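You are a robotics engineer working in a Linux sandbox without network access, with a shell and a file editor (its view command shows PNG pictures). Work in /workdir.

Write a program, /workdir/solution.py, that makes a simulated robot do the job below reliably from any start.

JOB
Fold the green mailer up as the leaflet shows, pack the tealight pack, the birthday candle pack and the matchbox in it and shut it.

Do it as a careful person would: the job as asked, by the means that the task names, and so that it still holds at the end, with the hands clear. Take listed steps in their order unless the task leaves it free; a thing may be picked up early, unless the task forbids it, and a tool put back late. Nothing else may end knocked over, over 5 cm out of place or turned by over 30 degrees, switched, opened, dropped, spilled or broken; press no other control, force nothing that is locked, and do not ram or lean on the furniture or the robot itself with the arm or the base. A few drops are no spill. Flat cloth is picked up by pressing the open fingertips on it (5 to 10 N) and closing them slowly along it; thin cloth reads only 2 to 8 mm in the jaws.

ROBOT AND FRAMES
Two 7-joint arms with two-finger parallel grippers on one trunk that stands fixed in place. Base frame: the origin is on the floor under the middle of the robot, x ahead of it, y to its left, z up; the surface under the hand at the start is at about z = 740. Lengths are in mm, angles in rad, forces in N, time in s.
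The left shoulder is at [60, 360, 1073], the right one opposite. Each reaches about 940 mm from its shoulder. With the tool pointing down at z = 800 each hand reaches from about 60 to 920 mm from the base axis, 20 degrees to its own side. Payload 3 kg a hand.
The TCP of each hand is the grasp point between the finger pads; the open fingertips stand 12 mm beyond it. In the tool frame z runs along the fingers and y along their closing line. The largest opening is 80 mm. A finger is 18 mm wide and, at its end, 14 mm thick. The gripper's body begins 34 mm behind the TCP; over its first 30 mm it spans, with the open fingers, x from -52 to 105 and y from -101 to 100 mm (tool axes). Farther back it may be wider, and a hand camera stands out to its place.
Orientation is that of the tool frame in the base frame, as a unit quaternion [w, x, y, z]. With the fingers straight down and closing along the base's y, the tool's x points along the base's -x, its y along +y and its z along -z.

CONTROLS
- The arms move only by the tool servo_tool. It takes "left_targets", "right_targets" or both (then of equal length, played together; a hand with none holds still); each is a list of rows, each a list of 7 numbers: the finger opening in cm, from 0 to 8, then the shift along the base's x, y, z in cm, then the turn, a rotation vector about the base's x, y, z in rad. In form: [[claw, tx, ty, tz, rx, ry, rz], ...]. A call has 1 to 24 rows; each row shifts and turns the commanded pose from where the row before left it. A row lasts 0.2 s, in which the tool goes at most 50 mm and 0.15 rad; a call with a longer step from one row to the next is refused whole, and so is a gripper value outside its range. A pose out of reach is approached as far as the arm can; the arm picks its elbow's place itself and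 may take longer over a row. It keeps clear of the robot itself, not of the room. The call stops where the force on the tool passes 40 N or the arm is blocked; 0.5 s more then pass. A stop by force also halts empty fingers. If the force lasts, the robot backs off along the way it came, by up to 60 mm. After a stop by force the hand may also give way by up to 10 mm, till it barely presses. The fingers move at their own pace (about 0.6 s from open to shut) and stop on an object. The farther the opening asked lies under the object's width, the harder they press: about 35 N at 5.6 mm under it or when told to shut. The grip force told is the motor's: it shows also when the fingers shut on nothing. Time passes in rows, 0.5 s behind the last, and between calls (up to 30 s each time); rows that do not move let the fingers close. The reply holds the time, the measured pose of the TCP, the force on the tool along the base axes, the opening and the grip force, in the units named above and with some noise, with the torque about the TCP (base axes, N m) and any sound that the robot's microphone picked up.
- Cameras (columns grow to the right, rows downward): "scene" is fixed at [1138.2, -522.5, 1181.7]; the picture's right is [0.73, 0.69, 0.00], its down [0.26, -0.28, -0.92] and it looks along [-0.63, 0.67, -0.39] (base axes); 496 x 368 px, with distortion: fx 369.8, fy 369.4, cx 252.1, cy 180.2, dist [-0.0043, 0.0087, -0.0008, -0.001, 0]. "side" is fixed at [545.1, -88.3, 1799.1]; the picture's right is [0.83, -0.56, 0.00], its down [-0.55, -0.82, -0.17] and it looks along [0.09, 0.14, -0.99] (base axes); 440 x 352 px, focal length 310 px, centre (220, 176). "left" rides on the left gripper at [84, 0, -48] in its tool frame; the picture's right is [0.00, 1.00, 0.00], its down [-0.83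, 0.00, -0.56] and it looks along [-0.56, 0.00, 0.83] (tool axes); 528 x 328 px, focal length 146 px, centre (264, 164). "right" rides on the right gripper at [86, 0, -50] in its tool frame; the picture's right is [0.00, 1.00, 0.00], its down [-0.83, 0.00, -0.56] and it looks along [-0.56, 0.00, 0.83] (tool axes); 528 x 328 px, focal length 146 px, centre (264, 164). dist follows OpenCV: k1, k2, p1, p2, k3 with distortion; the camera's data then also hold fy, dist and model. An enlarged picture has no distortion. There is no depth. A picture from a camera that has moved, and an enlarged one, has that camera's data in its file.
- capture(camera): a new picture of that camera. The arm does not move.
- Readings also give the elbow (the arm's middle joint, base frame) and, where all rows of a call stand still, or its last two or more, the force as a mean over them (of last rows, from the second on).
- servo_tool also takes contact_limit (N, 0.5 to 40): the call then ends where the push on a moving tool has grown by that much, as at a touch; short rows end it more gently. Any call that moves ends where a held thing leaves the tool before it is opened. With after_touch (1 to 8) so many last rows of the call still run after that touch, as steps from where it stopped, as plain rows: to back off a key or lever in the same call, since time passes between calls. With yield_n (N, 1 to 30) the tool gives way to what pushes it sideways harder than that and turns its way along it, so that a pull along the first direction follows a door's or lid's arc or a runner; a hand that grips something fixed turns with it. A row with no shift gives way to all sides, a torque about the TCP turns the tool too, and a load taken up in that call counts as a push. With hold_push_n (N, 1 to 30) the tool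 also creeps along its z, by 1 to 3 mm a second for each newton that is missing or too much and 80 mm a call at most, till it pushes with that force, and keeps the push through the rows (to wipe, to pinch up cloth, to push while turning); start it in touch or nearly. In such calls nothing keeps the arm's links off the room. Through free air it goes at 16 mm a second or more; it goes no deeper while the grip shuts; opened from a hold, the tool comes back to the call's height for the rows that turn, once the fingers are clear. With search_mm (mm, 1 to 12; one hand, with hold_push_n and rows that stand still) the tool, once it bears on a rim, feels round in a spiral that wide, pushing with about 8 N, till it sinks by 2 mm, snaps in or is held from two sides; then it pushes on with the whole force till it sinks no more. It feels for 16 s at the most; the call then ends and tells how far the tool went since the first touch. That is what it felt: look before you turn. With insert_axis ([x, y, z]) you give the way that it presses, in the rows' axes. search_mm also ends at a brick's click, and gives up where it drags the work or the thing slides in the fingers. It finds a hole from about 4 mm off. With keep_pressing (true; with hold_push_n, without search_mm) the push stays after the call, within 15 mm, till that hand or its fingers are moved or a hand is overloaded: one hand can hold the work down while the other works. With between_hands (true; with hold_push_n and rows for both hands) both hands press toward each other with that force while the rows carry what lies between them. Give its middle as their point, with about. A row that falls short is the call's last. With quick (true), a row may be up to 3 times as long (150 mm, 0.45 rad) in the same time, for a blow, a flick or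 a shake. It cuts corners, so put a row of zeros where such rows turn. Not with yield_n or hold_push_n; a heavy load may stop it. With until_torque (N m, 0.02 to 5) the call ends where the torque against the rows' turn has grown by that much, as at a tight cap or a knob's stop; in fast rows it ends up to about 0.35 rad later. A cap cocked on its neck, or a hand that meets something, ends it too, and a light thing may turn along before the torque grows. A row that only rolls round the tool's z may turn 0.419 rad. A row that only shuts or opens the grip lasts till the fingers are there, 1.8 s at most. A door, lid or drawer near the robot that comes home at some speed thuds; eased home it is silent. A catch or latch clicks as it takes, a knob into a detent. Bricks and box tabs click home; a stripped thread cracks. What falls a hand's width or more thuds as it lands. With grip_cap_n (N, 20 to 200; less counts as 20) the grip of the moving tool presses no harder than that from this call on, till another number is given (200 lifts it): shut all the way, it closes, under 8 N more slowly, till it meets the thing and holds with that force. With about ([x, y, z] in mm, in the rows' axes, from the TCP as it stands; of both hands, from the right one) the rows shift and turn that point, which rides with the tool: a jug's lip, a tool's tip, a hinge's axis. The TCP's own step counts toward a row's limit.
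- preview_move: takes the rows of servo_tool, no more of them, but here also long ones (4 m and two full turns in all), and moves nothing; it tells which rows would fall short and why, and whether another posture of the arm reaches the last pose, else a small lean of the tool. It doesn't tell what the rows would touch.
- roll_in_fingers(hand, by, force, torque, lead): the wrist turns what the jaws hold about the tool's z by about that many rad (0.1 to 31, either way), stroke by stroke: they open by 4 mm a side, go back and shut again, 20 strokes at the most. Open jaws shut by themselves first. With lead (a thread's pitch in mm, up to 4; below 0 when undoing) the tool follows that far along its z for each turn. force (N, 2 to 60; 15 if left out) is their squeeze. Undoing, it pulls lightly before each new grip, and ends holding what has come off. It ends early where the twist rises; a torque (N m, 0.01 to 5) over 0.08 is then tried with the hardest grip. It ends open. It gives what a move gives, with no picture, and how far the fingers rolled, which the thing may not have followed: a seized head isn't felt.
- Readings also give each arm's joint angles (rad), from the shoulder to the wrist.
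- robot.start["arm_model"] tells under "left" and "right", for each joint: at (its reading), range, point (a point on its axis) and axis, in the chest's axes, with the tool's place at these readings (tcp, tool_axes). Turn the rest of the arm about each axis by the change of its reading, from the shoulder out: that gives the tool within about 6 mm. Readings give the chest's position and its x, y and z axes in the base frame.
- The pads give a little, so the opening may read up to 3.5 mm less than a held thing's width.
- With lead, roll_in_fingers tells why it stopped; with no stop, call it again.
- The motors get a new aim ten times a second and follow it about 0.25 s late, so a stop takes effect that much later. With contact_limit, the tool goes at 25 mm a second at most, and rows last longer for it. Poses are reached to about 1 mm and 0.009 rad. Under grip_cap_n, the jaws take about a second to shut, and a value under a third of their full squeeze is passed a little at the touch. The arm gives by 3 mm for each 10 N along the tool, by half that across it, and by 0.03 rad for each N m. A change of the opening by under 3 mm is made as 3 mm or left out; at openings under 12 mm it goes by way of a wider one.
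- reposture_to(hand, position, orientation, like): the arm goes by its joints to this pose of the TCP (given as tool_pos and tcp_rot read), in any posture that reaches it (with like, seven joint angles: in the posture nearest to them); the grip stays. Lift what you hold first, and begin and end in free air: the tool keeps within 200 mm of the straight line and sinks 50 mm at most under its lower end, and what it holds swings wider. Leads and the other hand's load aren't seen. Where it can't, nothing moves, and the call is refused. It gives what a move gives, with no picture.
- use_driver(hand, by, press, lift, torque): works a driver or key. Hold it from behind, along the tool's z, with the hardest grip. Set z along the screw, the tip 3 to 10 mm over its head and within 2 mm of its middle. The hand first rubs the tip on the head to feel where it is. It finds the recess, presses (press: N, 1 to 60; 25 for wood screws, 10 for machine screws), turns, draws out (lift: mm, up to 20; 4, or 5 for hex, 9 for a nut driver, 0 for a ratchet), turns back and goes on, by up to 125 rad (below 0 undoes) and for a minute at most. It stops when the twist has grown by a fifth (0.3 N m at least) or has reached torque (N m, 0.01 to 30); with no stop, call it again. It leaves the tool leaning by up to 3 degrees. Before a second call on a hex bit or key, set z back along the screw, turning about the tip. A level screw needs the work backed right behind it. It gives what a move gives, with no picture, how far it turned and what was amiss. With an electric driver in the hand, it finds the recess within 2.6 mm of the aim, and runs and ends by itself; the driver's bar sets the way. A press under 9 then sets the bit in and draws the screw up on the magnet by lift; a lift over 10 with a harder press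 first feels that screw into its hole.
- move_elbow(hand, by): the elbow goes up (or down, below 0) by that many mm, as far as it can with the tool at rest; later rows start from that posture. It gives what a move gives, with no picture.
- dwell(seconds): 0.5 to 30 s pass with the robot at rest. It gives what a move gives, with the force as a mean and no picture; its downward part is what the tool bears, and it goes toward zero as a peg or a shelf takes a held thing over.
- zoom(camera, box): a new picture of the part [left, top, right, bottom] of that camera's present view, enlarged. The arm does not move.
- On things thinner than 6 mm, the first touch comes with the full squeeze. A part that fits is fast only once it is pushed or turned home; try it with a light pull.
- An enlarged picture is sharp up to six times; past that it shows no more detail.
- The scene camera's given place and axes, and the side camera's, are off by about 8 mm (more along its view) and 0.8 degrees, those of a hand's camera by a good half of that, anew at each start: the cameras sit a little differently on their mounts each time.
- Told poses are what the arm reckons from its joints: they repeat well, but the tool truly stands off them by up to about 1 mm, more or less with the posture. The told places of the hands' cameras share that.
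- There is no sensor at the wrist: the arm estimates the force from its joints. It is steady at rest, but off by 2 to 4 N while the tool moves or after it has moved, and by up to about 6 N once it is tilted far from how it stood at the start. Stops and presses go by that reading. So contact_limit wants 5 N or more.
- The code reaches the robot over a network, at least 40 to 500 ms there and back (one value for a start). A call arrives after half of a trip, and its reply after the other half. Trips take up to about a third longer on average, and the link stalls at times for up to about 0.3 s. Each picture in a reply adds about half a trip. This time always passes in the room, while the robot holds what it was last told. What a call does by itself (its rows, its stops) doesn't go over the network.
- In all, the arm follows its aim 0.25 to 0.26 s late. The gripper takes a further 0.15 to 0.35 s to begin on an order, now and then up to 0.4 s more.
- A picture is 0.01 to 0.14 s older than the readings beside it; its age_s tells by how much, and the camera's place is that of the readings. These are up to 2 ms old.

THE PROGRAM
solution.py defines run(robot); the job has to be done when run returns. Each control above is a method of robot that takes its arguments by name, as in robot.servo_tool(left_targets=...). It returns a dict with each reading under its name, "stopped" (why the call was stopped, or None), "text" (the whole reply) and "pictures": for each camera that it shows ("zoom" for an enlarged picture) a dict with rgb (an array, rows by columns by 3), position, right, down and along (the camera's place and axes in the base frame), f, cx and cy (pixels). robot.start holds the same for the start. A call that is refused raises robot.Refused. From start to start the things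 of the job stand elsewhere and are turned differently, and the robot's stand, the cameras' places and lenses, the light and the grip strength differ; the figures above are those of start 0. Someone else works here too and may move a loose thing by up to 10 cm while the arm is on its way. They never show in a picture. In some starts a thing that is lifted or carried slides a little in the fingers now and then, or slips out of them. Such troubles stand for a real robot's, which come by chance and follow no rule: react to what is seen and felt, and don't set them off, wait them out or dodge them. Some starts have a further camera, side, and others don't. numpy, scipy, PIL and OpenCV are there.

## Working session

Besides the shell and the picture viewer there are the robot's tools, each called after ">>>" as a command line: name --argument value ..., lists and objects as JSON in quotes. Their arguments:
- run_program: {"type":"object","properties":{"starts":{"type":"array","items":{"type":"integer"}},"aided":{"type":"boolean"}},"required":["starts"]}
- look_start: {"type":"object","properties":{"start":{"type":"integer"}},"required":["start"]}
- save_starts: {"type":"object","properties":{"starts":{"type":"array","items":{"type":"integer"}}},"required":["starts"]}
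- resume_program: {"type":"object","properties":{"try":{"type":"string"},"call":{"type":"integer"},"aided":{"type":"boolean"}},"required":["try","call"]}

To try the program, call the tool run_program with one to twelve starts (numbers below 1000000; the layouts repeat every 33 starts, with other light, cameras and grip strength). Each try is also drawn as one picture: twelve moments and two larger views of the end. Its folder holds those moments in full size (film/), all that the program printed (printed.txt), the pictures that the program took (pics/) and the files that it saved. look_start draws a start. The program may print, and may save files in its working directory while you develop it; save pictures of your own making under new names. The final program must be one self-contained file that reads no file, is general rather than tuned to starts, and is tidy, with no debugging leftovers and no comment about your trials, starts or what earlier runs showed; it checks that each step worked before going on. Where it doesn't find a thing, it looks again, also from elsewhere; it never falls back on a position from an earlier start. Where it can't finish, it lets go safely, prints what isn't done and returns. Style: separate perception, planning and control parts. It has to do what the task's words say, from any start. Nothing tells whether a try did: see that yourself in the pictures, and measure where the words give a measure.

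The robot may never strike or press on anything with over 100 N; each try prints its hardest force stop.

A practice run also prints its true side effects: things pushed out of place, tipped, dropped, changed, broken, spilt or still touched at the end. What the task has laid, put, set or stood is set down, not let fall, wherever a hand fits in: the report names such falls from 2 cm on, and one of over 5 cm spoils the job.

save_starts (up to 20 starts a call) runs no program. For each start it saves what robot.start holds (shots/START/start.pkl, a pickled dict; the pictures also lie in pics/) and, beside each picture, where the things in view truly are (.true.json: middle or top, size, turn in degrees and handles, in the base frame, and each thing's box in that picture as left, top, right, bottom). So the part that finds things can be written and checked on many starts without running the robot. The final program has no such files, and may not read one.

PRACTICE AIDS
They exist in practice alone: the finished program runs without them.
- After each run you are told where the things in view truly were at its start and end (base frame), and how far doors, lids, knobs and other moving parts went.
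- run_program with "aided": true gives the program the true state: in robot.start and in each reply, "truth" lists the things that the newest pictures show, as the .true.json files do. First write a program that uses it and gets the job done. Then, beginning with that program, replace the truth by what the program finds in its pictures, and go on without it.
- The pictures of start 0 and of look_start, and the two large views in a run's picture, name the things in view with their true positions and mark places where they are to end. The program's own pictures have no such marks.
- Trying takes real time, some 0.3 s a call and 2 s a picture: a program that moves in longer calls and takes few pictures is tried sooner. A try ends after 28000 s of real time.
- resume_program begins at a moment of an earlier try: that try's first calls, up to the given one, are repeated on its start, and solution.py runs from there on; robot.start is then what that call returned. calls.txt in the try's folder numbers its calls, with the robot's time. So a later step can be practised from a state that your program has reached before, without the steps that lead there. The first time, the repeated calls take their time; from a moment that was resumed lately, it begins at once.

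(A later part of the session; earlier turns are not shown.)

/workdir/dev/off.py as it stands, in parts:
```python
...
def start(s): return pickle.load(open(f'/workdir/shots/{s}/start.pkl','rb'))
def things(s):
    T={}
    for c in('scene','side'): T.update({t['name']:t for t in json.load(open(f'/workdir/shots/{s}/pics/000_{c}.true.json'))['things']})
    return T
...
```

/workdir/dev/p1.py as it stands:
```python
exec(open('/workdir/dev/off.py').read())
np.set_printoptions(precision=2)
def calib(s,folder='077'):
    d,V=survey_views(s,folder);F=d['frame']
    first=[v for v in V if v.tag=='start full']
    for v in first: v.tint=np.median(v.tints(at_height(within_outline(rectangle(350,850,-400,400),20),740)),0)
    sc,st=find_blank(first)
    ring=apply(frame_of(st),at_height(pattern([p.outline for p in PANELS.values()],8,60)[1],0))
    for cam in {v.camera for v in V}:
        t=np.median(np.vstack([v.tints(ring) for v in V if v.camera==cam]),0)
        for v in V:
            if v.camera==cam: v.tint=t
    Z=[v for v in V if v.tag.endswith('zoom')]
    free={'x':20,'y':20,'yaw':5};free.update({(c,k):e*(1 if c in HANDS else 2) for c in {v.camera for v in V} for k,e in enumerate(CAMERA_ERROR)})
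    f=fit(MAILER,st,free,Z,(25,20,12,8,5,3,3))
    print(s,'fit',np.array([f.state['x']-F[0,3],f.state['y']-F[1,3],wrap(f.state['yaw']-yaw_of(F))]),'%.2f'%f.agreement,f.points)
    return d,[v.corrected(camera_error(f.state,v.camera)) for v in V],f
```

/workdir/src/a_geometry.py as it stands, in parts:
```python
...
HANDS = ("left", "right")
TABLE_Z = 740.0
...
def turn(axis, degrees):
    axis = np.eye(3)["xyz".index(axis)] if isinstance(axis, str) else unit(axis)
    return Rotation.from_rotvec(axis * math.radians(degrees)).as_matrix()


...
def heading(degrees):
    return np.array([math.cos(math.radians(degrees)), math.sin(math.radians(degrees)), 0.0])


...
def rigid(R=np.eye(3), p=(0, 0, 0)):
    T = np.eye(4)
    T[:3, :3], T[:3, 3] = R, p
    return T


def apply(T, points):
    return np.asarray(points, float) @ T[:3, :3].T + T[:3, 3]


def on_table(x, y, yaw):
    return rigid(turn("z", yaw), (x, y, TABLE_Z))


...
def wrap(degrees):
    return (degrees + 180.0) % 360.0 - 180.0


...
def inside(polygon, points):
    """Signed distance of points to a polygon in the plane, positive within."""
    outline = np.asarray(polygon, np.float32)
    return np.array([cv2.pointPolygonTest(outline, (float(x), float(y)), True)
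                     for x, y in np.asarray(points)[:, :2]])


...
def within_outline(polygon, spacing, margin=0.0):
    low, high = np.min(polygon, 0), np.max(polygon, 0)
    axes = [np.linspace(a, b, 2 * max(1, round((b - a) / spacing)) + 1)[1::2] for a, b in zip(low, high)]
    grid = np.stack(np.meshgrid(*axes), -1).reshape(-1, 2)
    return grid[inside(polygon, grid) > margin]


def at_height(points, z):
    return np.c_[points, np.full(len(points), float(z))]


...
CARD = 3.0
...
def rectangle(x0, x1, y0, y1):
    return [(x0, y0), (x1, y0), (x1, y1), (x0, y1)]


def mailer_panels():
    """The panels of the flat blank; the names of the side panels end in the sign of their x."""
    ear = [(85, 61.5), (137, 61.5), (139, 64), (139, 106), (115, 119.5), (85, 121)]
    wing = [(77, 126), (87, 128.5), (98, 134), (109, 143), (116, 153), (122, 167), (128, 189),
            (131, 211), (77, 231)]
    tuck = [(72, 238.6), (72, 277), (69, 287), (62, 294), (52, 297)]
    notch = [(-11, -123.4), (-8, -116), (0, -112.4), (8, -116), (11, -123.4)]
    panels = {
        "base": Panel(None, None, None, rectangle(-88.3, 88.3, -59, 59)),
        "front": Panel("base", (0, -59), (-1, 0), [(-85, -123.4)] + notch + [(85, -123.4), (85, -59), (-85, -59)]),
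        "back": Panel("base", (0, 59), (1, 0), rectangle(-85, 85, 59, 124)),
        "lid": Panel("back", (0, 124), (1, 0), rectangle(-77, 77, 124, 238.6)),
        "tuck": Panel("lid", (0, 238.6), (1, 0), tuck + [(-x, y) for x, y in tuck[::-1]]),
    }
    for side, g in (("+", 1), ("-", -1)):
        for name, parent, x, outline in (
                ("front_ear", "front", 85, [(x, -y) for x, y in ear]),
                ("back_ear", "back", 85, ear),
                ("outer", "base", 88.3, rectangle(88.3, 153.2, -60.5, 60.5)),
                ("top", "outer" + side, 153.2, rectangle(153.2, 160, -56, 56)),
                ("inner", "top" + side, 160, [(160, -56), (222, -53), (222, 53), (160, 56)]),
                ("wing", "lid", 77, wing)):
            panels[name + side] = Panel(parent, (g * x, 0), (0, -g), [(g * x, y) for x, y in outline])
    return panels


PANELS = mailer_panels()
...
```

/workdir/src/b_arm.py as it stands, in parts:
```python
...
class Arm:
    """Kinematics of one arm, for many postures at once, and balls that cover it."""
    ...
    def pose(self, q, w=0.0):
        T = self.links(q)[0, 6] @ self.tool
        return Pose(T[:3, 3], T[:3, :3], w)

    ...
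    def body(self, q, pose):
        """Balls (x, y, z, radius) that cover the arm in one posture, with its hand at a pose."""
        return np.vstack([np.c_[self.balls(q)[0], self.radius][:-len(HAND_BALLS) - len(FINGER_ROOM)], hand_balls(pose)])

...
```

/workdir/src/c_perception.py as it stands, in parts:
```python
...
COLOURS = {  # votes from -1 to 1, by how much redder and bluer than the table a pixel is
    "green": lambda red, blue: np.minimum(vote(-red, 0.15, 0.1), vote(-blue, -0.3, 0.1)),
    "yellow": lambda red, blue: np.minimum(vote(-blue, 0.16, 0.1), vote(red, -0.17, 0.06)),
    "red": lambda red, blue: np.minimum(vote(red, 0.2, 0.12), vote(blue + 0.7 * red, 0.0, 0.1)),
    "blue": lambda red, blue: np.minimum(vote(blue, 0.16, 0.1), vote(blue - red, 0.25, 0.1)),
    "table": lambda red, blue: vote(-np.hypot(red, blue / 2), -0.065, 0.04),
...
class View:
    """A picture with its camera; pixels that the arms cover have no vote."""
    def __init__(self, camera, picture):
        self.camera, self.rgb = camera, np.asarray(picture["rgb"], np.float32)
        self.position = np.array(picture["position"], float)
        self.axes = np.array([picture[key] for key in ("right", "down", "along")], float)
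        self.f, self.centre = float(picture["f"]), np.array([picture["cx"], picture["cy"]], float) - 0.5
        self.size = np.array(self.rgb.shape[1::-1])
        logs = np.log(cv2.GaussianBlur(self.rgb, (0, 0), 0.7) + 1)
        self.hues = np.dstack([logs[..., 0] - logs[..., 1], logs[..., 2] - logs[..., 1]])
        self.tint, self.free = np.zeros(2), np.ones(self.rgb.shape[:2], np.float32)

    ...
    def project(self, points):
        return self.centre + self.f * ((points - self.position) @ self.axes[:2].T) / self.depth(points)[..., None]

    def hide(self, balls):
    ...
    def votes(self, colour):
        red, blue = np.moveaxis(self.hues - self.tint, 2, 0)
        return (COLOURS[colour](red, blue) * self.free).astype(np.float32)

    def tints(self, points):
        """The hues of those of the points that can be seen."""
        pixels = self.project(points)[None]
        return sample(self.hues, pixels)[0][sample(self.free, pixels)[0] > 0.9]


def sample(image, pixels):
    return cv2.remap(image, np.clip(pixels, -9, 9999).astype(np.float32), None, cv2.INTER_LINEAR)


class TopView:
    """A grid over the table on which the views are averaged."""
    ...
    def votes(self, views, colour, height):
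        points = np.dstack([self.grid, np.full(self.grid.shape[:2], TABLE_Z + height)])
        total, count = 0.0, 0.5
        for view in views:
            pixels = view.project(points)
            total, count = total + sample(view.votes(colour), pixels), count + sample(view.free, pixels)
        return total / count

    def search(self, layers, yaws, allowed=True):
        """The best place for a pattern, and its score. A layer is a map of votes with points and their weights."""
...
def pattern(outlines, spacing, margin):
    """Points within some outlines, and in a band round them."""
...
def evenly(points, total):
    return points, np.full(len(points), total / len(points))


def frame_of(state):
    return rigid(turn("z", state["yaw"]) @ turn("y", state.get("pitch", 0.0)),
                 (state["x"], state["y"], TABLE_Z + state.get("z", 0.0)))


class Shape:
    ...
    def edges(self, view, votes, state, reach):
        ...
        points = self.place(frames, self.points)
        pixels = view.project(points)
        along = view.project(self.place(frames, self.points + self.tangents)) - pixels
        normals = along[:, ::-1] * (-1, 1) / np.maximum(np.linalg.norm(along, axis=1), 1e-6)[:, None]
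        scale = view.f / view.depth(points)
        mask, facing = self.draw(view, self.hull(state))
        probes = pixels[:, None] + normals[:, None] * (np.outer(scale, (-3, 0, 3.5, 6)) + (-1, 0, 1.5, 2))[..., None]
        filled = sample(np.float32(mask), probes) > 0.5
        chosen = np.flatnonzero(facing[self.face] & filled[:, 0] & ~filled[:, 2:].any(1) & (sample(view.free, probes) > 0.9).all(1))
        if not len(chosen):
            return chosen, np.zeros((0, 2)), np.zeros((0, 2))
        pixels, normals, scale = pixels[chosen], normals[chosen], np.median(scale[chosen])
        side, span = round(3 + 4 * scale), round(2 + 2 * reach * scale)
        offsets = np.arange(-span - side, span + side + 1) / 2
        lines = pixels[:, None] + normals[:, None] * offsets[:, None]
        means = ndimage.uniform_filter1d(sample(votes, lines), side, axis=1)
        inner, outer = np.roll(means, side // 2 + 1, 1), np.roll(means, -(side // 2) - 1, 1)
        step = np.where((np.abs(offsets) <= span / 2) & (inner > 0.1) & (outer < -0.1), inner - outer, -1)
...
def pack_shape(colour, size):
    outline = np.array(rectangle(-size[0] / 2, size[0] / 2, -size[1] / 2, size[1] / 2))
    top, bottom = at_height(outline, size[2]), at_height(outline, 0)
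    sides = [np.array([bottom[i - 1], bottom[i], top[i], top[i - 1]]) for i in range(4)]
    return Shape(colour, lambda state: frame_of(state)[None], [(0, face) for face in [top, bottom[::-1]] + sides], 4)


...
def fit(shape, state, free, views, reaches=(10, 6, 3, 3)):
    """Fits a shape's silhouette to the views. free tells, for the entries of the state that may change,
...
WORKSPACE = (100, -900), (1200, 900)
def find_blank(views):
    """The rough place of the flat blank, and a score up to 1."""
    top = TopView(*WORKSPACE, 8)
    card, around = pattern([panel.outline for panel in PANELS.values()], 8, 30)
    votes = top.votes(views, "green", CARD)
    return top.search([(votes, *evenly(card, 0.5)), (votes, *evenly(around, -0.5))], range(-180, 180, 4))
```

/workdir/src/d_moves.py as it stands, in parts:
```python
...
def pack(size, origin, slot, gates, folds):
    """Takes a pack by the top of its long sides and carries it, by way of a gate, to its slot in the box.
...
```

View /tmp/m.png

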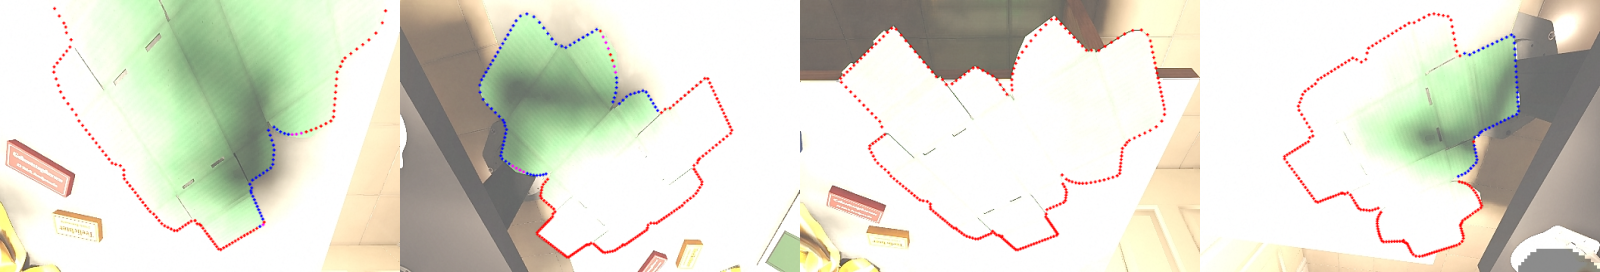

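```bash
cd /workdir; python3 - <<'E'
s=open('src/a_geometry.py').read()
s=s.replace('''(109, 143), (116, 153), (122, 167), (128, 189),
            (131, 211), (77, 231)]''','''(109, 143), (117.5, 152), (124.5, 163), (132, 177),
            (132, 211.5), (77, 232)]''')
open('src/a_geometry.py','w').write(s)
s=open('src/c_perception.py').read()
s=s.replace('''        self.tint, self.free =''','''        self.glare = np.float32(self.rgb[..., 0] > 248)
        self.tint, self.free =''')
s=s.replace('''        return (COLOURS[colour](red, blue) * self.free).astype(np.float32)''','''        votes = COLOURS[colour](red, blue)
        return np.float32(np.where(votes < 0, 1 - 0.7 * self.glare, 1) * votes * self.free)''')
s=s.replace("[sample(self.free, pixels)[0] > 0.9]","[sample(self.free - self.glare, pixels)[0] > 0.9]")
s=s.replace('''        chosen = np.flatnonzero(facing[self.face] & filled[:, 0] & ~filled[:, 2:].any(1) & (sample(view.free, probes) > 0.9).all(1))
''','''        seen = (sample(view.free, probes) > 0.9).all(1) & (sample(view.glare, probes)[:, 0] * (sample(votes, probes)[:, 0] < 0) < 0.5)
        chosen = np.flatnonzero(facing[self.face] & filled[:, 0] & ~filled[:, 2:].any(1) & seen)
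''')
open('src/c_perception.py','w').write(s)
E
cat > /tmp/a.py <<'E'
exec(open('/workdir/dev/p1.py').read())
import PIL.Image as I
d,V,f=calib(12);L=on_table(859,304,-47)@rigid(turn('x',53.9),(0,-96.5,0))
u,w=np.meshgrid(np.arange(-240,240.),np.arange(350,-20.,-1));P=apply(L,np.dstack([u,w,0*u]))
ims=[]
for v in [V[i] for i in (4,6,12,14)]:
    ims.append(sample(v.rgb,v.project(P)).astype('u1'))
g=sum(sample(v.votes('green'),v.project(P)) for v in V[::2])/(.5+sum(sample(v.free,v.project(P)) for v in V[::2]))
ims[1]=np.repeat((128+120*g).astype('u1')[...,None],3,2)
I.fromarray(np.hstack(ims[:3])).save('/tmp/m.png')
n,lab,stt,c=cv2.connectedComponentsWithStats((g>-.3).astype('u1'))
print([(int(x-240),int(350-y),int(a[2]),int(a[3]),round(float(g[lab==i+1].mean()),1)) for i,((x,y),a) in enumerate(zip(c[1:],stt[1:])) if a[4]>100])
E
python3 /tmp/a.py
```

```text
12 fit [ 0.57 -0.52  0.03] 0.96 2933
[(-102, 343, 98, 19, -0.3), (-148, 301, 85, 49, -0.2), (189, 302, 112, 53, -0.2), (81, 307, 37, 29, -0.2), (115, 280, 24, 13, -0.2), (-152, 224, 124, 85, 0.1), (198, 241, 30, 57, -0.2), (115, 175, 38, 14, -0.2), (-1, 56, 100, 64, 0.3), (-138, 64, 80, 43, 0.4), (133, 48, 105, 66, 0.7)]
```

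View /tmp/m.png

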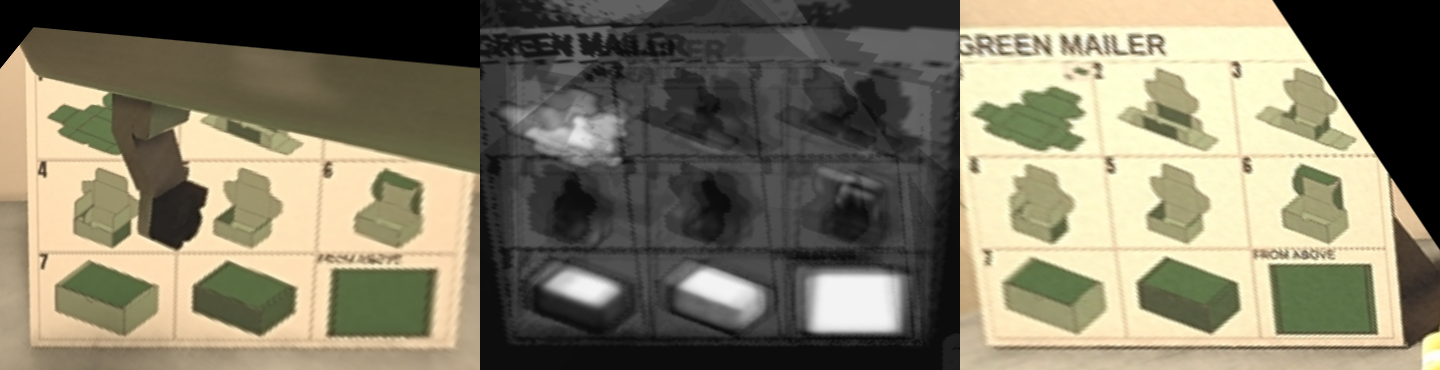

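```bash
cd /workdir; cat >> src/c_perception.py <<'E'


def table_tint(views, blank):
    """The table's hue as these views show it: round the blank or, before that is found, ahead of the robot."""
    if blank:
        points = apply(frame_of(blank), at_height(pattern([panel.outline for panel in PANELS.values()], 8, 70)[1], 0))
    else:
        points = at_height(within_outline(rectangle(350, 850, -400, 400), 20), TABLE_Z)
    tints = np.vstack([view.tints(points) for view in views])
    return np.median(tints, 0) if len(tints) > 30 else None


def find_leaflet(views):
    """Points all over the leaflet on its stand, which is known by its dark green drawings."""
    def row(height, drawings, gaps, weight):
        votes, y = top.votes(views, "green", height), height / 2
        return [(votes, *evenly(np.array([(x, y) for a, b in spans for x in range(a, b, 6)]), total))
                for spans, total in ((drawings, weight), (gaps, -weight)) if spans]

    top = TopView(WORKSPACE[0], (1400, WORKSPACE[1][1]), 10)
    layers = (row(52, [(-165, -110), (-30, 30), (90, 180)], [(-215, -190), (-85, -55), (55, 72), (195, 215)], 0.3)
              + row(200, [(-175, -110)], [(-70, -20)], 0.08) + row(105, [], [(-200, 200)], 0.12) + row(8, [], [(-200, 200)], 0.12))
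    score, place = top.search(layers, range(-180, 180, 3))
    sheet = [(x, z / 2, z) for x in range(-210, 211, 15) for z in range(0, 271, 15)]
    return apply(frame_of(place), sheet) if score > 0.35 else np.zeros((0, 3))


def find_table(views, blank):
    """The outline of the table near the blank: straight cuts take off what has another colour."""
    centre = np.array([blank["x"], blank["y"]])
    top = TopView(centre - 600, centre + 600, 6)
    votes, cells = top.votes(views, "table", 0).ravel(), top.grid.reshape(-1, 2)
    green = top.votes(views, "green", CARD).ravel() > 0
    counted = ~green & (np.linalg.norm(cells - centre, axis=1) < 600)
    outline = np.float32(centre + rectangle(-700, 700, -700, 700))
    for _ in range(3):
        cuts = []
        for angle in range(360):
            steps = ((cells[counted] - centre) @ heading(angle)[:2]).astype(int) // 4 + 150
            beyond = np.cumsum(np.bincount(steps, -votes[counted] - 0.2, 301)[::-1])[::-1]
            cuts.append((beyond[160:].max(), angle, 4 * (np.argmax(beyond[160:]) + 10)))
        gain, angle, distance = max(cuts)
        if gain < 250:
            break
        counted &= (cells - centre) @ heading(angle)[:2] < distance
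        half = apply(on_table(*centre, angle), at_height(rectangle(-2000, distance, -2000, 2000), 0))[:, :2]
        outline = cv2.intersectConvexConvex(outline, np.float32(half))[1][:, 0]
    return outline


Pack = namedtuple("Pack", "name colour size")
PACKS = [Pack("birthday candle pack", "red", (95, 40, 17)), Pack("tealight pack", "yellow", (82, 42, 19)),
         Pack("matchbox", "blue", (53, 36, 16))]


def footprint(size, margin=0.0):
    return rectangle(-size[0] / 2 - margin, size[0] / 2 + margin, -size[1] / 2 - margin, size[1] / 2 + margin)


def find_pack(pack, views, low, high, allowed, floor=0.0):
    """The rough place of a pack that lies flat at the height floor, and a score up to 1.
    allowed tells for points of the plane whether it may lie there."""
    top = TopView(low, high, 4)
    face, around = pattern([footprint(pack.size)], 4, 24)
    layers = [(top.votes(views, pack.colour, floor + pack.size[2]), *evenly(face, 0.55)),
              (top.votes(views, pack.colour, floor + pack.size[2] / 2), *evenly(around, -0.45))]
    score, place = top.search(layers, range(-90, 90, 9), allowed(top.grid.reshape(-1, 2)).reshape(top.grid.shape[:2]))
    return score, {**place, "z": floor}


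def find_cloth(views, table, packs):
    """Points all over the yellow towel; packs are the outlines of the packs."""
    top = TopView(*WORKSPACE, 8)
    yellow = top.votes(views, "yellow", 8) > 0.1
    cells = top.grid.reshape(-1, 2)
    for outline in packs:
        yellow[yellow] = inside(outline, top.grid[yellow]) < -14
    labels, count = ndimage.label(ndimage.binary_closing(yellow, iterations=2))
    large = np.flatnonzero(np.bincount(labels.ravel()) > 60)[1:]
    cells = cells[np.isin(labels.ravel(), large)]
    cells = cells[inside(table, cells) > 20]
    return np.vstack([at_height(cells, TABLE_Z + 5), at_height(cells[::2], TABLE_Z + 30)])
E
sed -i 's/    outline = np.array(rectangle(-size\[0\] \/ 2, size\[0\] \/ 2, -size\[1\] \/ 2, size\[1\] \/ 2))/    outline = np.array(footprint(size))/' src/c_perception.py
cat >> dev/off.py <<'E'
def start_views(s):
    st=start(s);arms={h:Arm(st,h) for h in HANDS};V=[]
    for cam,p in st['pictures'].items():
        w=View(cam,p);w.hide(np.vstack([a.body(np.array(st[h+'_joint angles']),a.pose(np.array(st[h+'_joint angles']),80)) for h,a in arms.items()]));V.append(w)
    return V
def topmap(V,marks,k=.25,W=400,H=300):
    top=TopView((100,-850),(1300,750),4);P=np.dstack([top.grid,0*top.grid[...,0]+740])
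    im=sum(sample(v.rgb*v.free[...,None],v.project(P)) for v in V)/(.01+sum(sample(v.free,v.project(P)) for v in V))[...,None]
    im=np.ascontiguousarray(im[::-1,::-1].astype('u1'));px=lambda Q:np.c_[(750-np.array(Q)[:,1])*k,(1300-np.array(Q)[:,0])*k].round().astype('i4')
    for Q,c,line in marks:
        if not len(Q): continue
        if line: cv2.polylines(im,[px(Q)],True,c,1)
        else:
            for p in px(Q): cv2.circle(im,tuple(p.tolist()),0,c,-1)
    return im
E
cat > dev/p2.py <<'E'
exec(open('/workdir/dev/p1.py').read())
import PIL.Image as I,sys
np.set_printoptions(precision=0)
tiles=[]
def go(s,V,blank):
    T=things(s);t0=time.time();leaf=find_leaflet(V);t1=time.time();tab=find_table(V,blank);t2=time.time();o='';outs=[]
    for p in PACKS:
        sc,st=find_pack(p,V,*WORKSPACE,lambda c:inside(tab,c)>0);t=T.get(p.name)
        f=fit(pack_shape(p.colour,p.size),st,{'x':8,'y':8,'yaw':8},V)
        err=lambda st:np.array([st['x']-t['centre'][0],st['y']-t['centre'][1],wrap(2*(st['yaw']-t['yaw']))/2]) if t else '?'
        o+=' | %.2f %s %.2f'%(sc,err(f.state),f.agreement);outs.append(apply(frame_of(f.state),at_height(footprint(p.size),0))[:,:2])
    t3=time.time();cl=find_cloth(V,tab,outs)
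    print(s,o,'%.1f %.1f %.1f'%(t1-t0,t2-t1,t3-t2))
    tiles.append(topmap(V,[(leaf,(0,0,255),0),(tab,(255,0,0),1),(cl,(255,0,255),0)]+[(q,(0,255,255),1) for q in outs]))
for s in (0,2,6,10,12):
    d,V,f=calib(s);go(s,[v for v in V if v.tag.endswith('full')],f.state)
for s in (1,3,4,5,7,8,9,11,13,14,15,16,17,18,19):
    V=start_views(s)
    for v in V:
        t=table_tint([v],None);v.tint=v.tint if t is None else t
    sc,b=find_blank(V)
    for v in V:
        t=table_tint([v],b);v.tint=v.tint if t is None else t
    go(s,V,b)
I.fromarray(np.vstack([np.hstack(tiles[i*4:i*4+4]) for i in range(5)])).save('/tmp/m.png')
E
python3 dev/p2.py
```

```text
0 fit [-0.  1.  0.] 0.98 2905
0  | 0.76 [-2.  2. -1.] 0.88 | 0.83 [-2.  2.  0.] 0.92 | 0.87 [-0.  0. -2.] 0.71 1.2 0.7 2.3
2 fit [-1.  1.  0.] 0.97 3030
2  | 0.76 [-1.  3.  0.] 0.84 | 0.70 [-1.  1.  0.] 0.80 | 0.86 [-2.  2. -1.] 0.78 1.4 0.8 2.5
6 fit [ 1.  1. -0.] 0.98 3104
6  | 0.77 [ 0.  2. -0.] 0.78 | 0.88 [-0.  1. -0.] 0.88 | 0.84 [-0.  3.  2.] 0.68 1.4 0.6 2.4
10 fit [-0.  1.  0.] 0.93 2196
10  | 0.51 [0. 1. 0.] 0.80 | 0.57 [-0.  2.  0.] 0.90 | 0.67 [2. 1. 1.] 0.53 1.4 0.6 2.4
12 fit [ 1. -1.  0.] 0.96 2933
12  | 0.77 [-0.  1.  1.] 0.86 | 0.82 [-1.  1.  0.] 0.84 | 0.81 [-1.  3.  1.] 0.77 1.4 0.8 2.5
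1  | 0.69 [-1. -4.  1.] 0.81 | 0.80 [-1. -4. -0.] 0.90 | 0.79 [-4. -3. -1.] 0.68 1.2 0.6 1.8
3  | 0.67 [ 6.  2. -1.] 0.60 | 0.57 [ 0. -6. -2.] 0.40 | 0.70 [3. 2. 0.] 0.35 1.3 0.8 2.0
4  | 0.62 [-1. -3.  4.] 0.45 | 0.52 [-2. -3.  2.] 0.42 | 0.59 [-1. -6.  8.] 0.34 1.3 0.8 1.9
5  | 0.75 [3. 4. 0.] 0.59 | 0.76 [0. 4. 1.] 0.66 | 0.76 [ 5.  1. -0.] 0.44 1.2 0.5 1.9
7  | 0.62 [ 3. -1. -1.] 0.55 | 0.65 [ 1. -2.  1.] 0.70 | 0.61 [ 4. -1. -3.] 0.40 1.2 0.7 1.8
8  | 0.63 [ 1. -1.  0.] 0.44 | 0.67 [ 0. -2.  1.] 0.61 | 0.64 [-1.  2.  5.] 0.44 1.2 0.5 1.7
9  | 0.60 [-6.  9.  1.] 0.55 | 0.60 [-2.  4. -2.] 0.48 | 0.62 [-2.  4.  1.] 0.50 1.2 0.7 1.8
11  | 0.69 [-2. -0. -0.] 0.61 | 0.67 [-1.  3. 10.] 0.43 | 0.65 [3. 1. 6.] 0.41 1.3 0.7 1.9
13  | 0.59 [8. 2. 2.] 0.42 | 0.61 [ 0.  0. -0.] 0.42 | 0.54 [8. 2. 2.] 0.35 1.2 0.5 1.7
14  | 0.46 [ 3.  2. -2.] 0.53 | 0.53 [-0. -0.  2.] 0.58 | 0.50 [3. 4. 2.] 0.47 1.2 0.7 1.8
15  | 0.72 [ 2.  3. -1.] 0.70 | 0.81 [ 1.  1. -1.] 0.73 | 0.79 [ 4.  1. -1.] 0.63 1.2 0.7 1.8
16  | 0.47 [-3. -7. -1.] 0.36 | 0.60 [ -4. -10.  -1.] 0.44 | 0.46 [-1. -8. 52.] 0.25 1.2 0.8 1.9
17  | 0.72 [ 6.  2. -0.] 0.49 | 0.78 [ 7. -1. -0.] 0.72 | 0.76 [ 6.  1. -1.] 0.52 1.2 0.5 1.8
18  | 0.69 [1. 7. 1.] 0.52 | 0.73 [ 2.  5. -0.] 0.52 | 0.73 [1. 5. 2.] 0.43 1.2 0.7 1.8
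19  | 0.60 [-9.  7.  1.] 0.41 | 0.74 [-7.  3.  0.] 0.61 | 0.65 [-9.  3. -7.] 0.39 1.2 0.5 1.9
```

View /tmp/m.png

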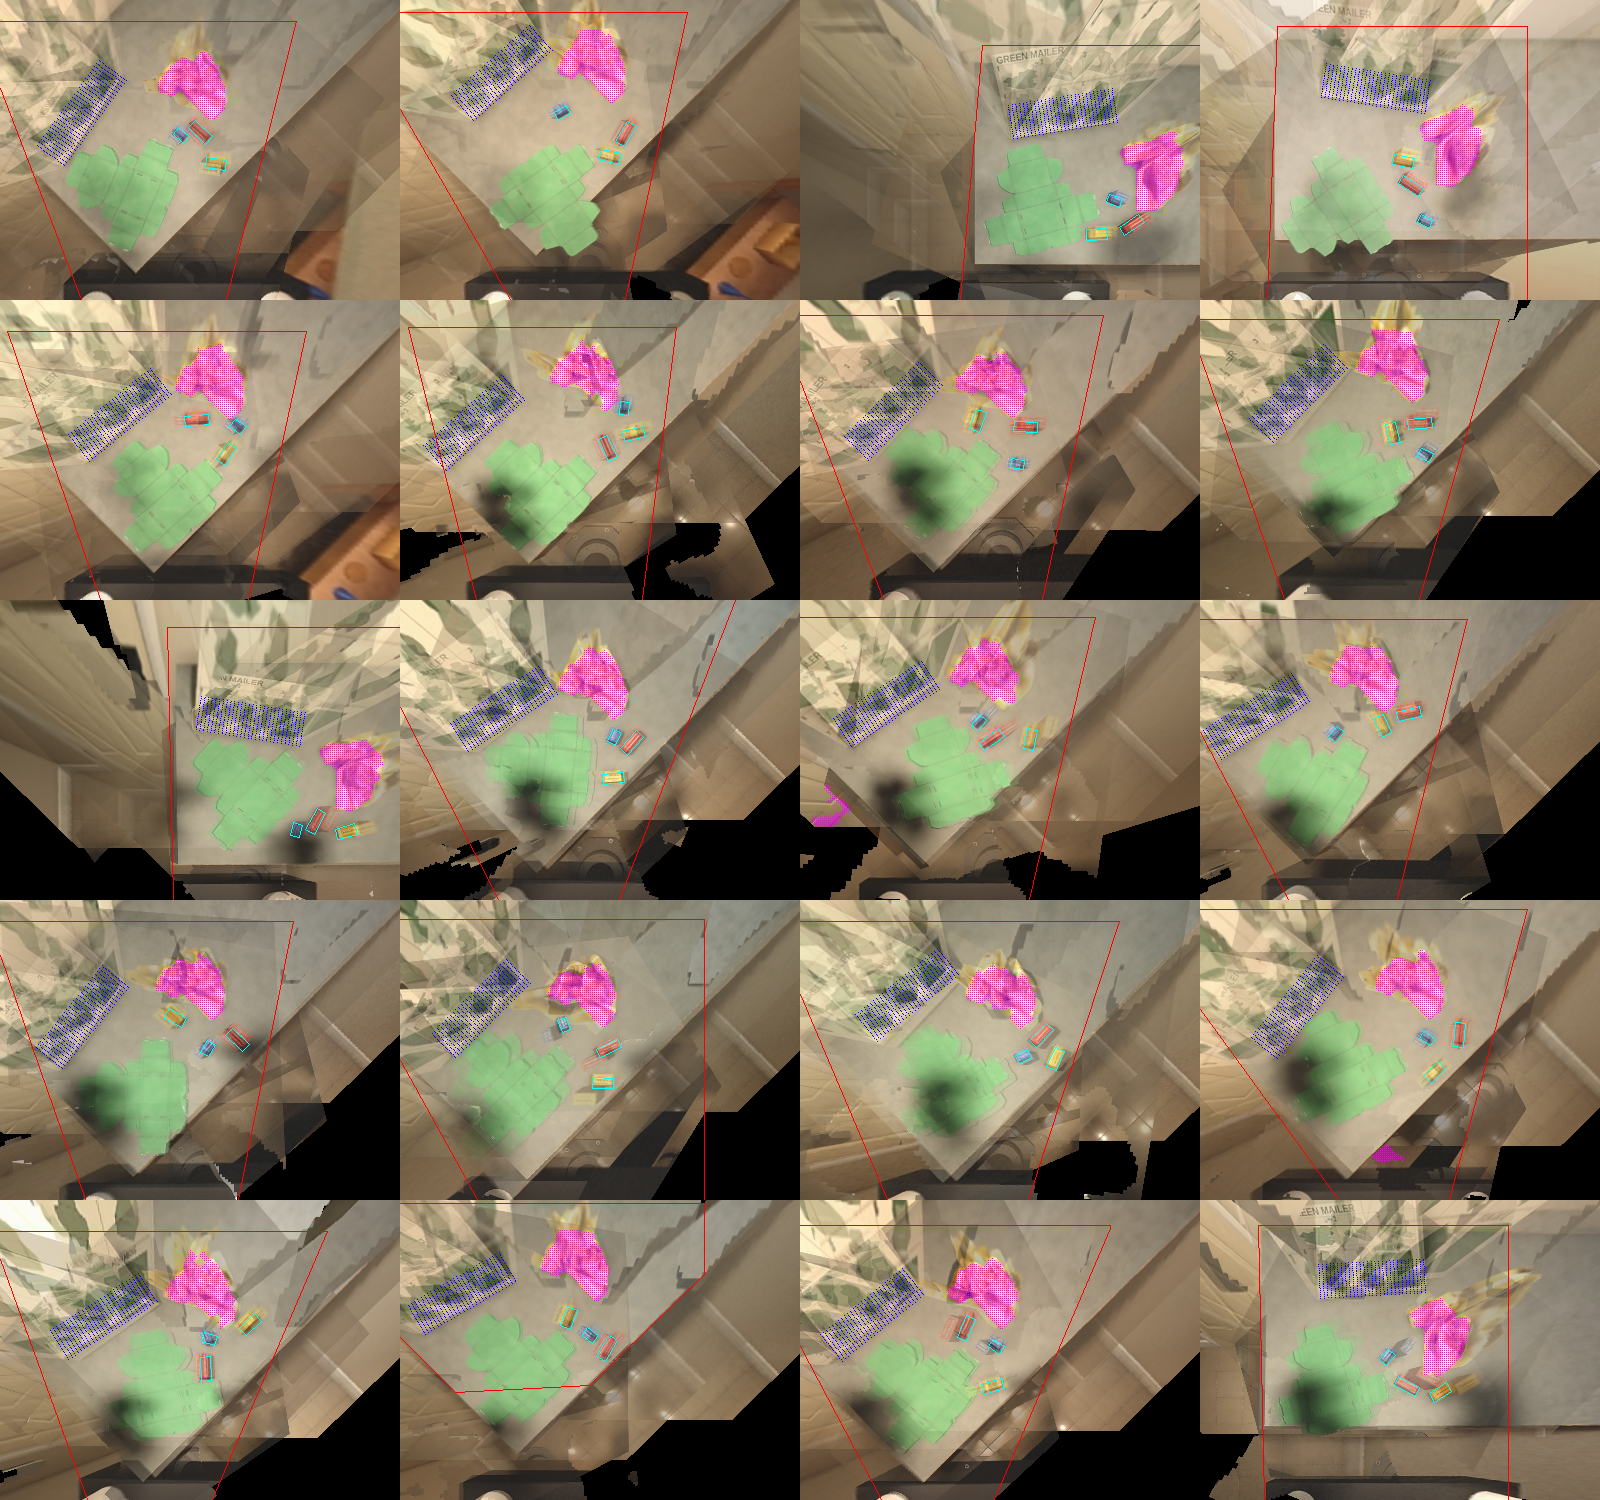

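```bash
cd /workdir; python3 - <<'E'
s=open('src/c_perception.py').read()
i=s.index('def find_table');k=s.index('Pack = namedtuple')
s=s[:i]+'''def find_table(views, blank):
    """The outline of the table near the blank, from straight edges beyond which its colour ends."""
    centre = np.array([blank["x"], blank["y"]])
    top = TopView(centre - 600, centre + 600, 4)
    votes, cells = top.votes(views, "table", 0).ravel(), top.grid.reshape(-1, 2) - centre
    counted = (top.votes(views, "green", CARD).ravel() < 0) & (np.linalg.norm(cells, axis=1) < 590)
    outline = np.float32(centre + rectangle(-700, 700, -700, 700))
    for _ in range(3):
        near, values, cuts = cells[counted], votes[counted], []
        for angle in range(360):
            strips = (near @ heading(angle)[:2] / 4 + 150).astype(int)
            sums, areas = (np.cumsum(np.bincount(strips, weights, 301)[::-1])[::-1] for weights in (values, None))
            at = np.arange(155, 280)
            contrast = np.where(sums[at] < -0.1 * areas[at], sums[at - 8] - 2 * sums[at] + sums[at + 8], 0)
            cuts.append((contrast.max(), angle, 4 * (at[np.argmax(contrast)] - 150)))
        contrast, angle, distance = max(cuts)
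        if contrast < 350:
            break
        counted &= cells @ heading(angle)[:2] < distance - 12
        half = apply(on_table(*centre, angle), at_height(rectangle(-2000, distance, -2000, 2000), 0))[:, :2]
        outline = cv2.intersectConvexConvex(outline, np.float32(half))[1][:, 0]
    return outline


'''+s[k:]
open('src/c_perception.py','w').write(s)
E
cat > /tmp/a.py <<'E'
exec(open('/workdir/dev/p1.py').read())
import PIL.Image as I
tiles=[]
def go(s,V,b):
    tab=find_table(V,b);top=TopView((100,-850),(1300,750),4);g=top.votes(V,'table',0)[::-1,::-1]
    im=np.repeat((128+120*g).astype('u1')[...,None],3,2).copy();cv2.polylines(im,[np.int32(np.c_[750-tab[:,1],1300-tab[:,0]]/4)],True,(255,0,0),2);tiles.append(cv2.resize(im,(280,210)))
for s in (0,2,6,10,12):
    d,V,f=calib(s);go(s,[v for v in V if v.tag.endswith('full')],f.state)
for s in (1,3,4,5,7,8,9,11,13,14,15,16,17,18,19):
    V=start_views(s)
    for b in(None,1):
        b=b and find_blank(V)[1]
        for v in V:
            t=table_tint([v],b);v.tint=v.tint if t is None else t
    go(s,V,b)
I.fromarray(np.vstack([np.hstack(tiles[i*5:i*5+5]) for i in range(4)])).save('/tmp/m.png')
E
python3 /tmp/a.py >/dev/null
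```

```text
(no output)
```

View /tmp/m.png

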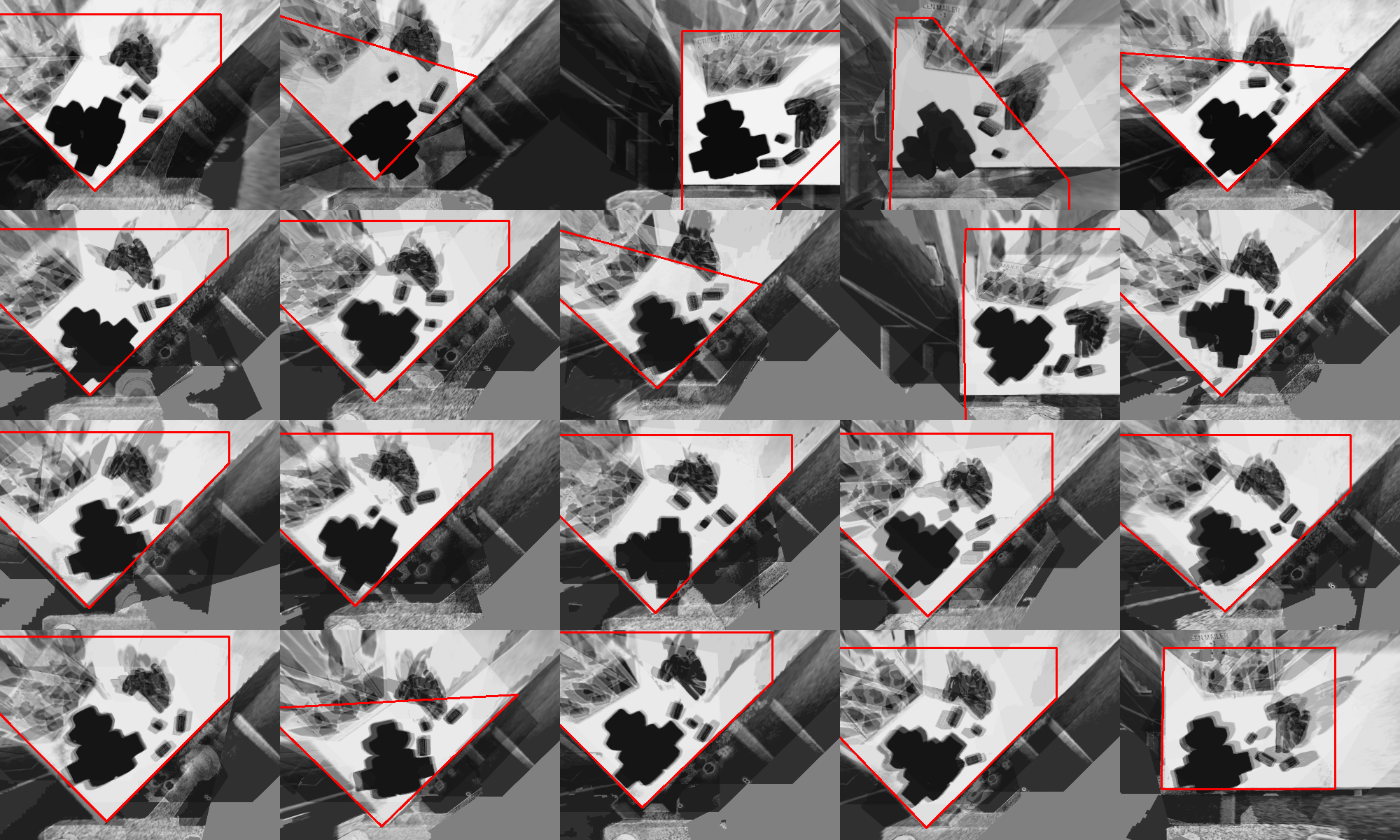

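```bash
cd /workdir; python3 - <<'E'
s=open('src/c_perception.py').read()
i=s.index('def find_table');k=s.index('Pack = namedtuple')
s=s[:i]+'''def find_table(views, blank):
    """The outline of the table near the blank, from the two edges at right angles where its colour ends."""
    def edge(angles):
        near, values, cuts = cells[counted], votes[counted], []
        for angle in angles:
            strips = (near @ heading(angle)[:2] / 4 + 150).astype(int)
            beyond, at = np.cumsum(np.bincount(strips, values, 301)[::-1])[::-1], np.arange(155, 280)
            contrast = beyond[at - 6] - 2 * beyond[at] + beyond[at + 6]
            cuts.append((contrast.max(), angle, 4 * (at[np.argmax(contrast)] - 150)))
        return max(cuts)

    centre = np.array([blank["x"], blank["y"]])
    top = TopView(centre - 600, centre + 600, 4)
    votes, cells = top.votes(views, "table", 0).ravel(), top.grid.reshape(-1, 2) - centre
    counted = (top.votes(views, "green", CARD).ravel() < 0) & (np.linalg.norm(cells, axis=1) < 590)
    outline, angles = np.float32(centre + rectangle(-900, 900, -900, 900)), range(75, 286)
    for _ in range(2):
        contrast, angle, distance = edge(angles)
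        if contrast < 150:
            break
        counted &= cells @ heading(angle)[:2] < distance - 12
        half = apply(on_table(*centre, angle), at_height(rectangle(-3000, distance, -3000, 3000), 0))[:, :2]
        outline = cv2.intersectConvexConvex(outline, np.float32(half))[1][:, 0]
        angles = [a for a in angles if abs(abs(a - angle) - 90) <= 1]
    return outline


'''+s[k:]
open('src/c_perception.py','w').write(s)
E
python3 /tmp/a.py >/dev/null
```

```text
(no output)
```

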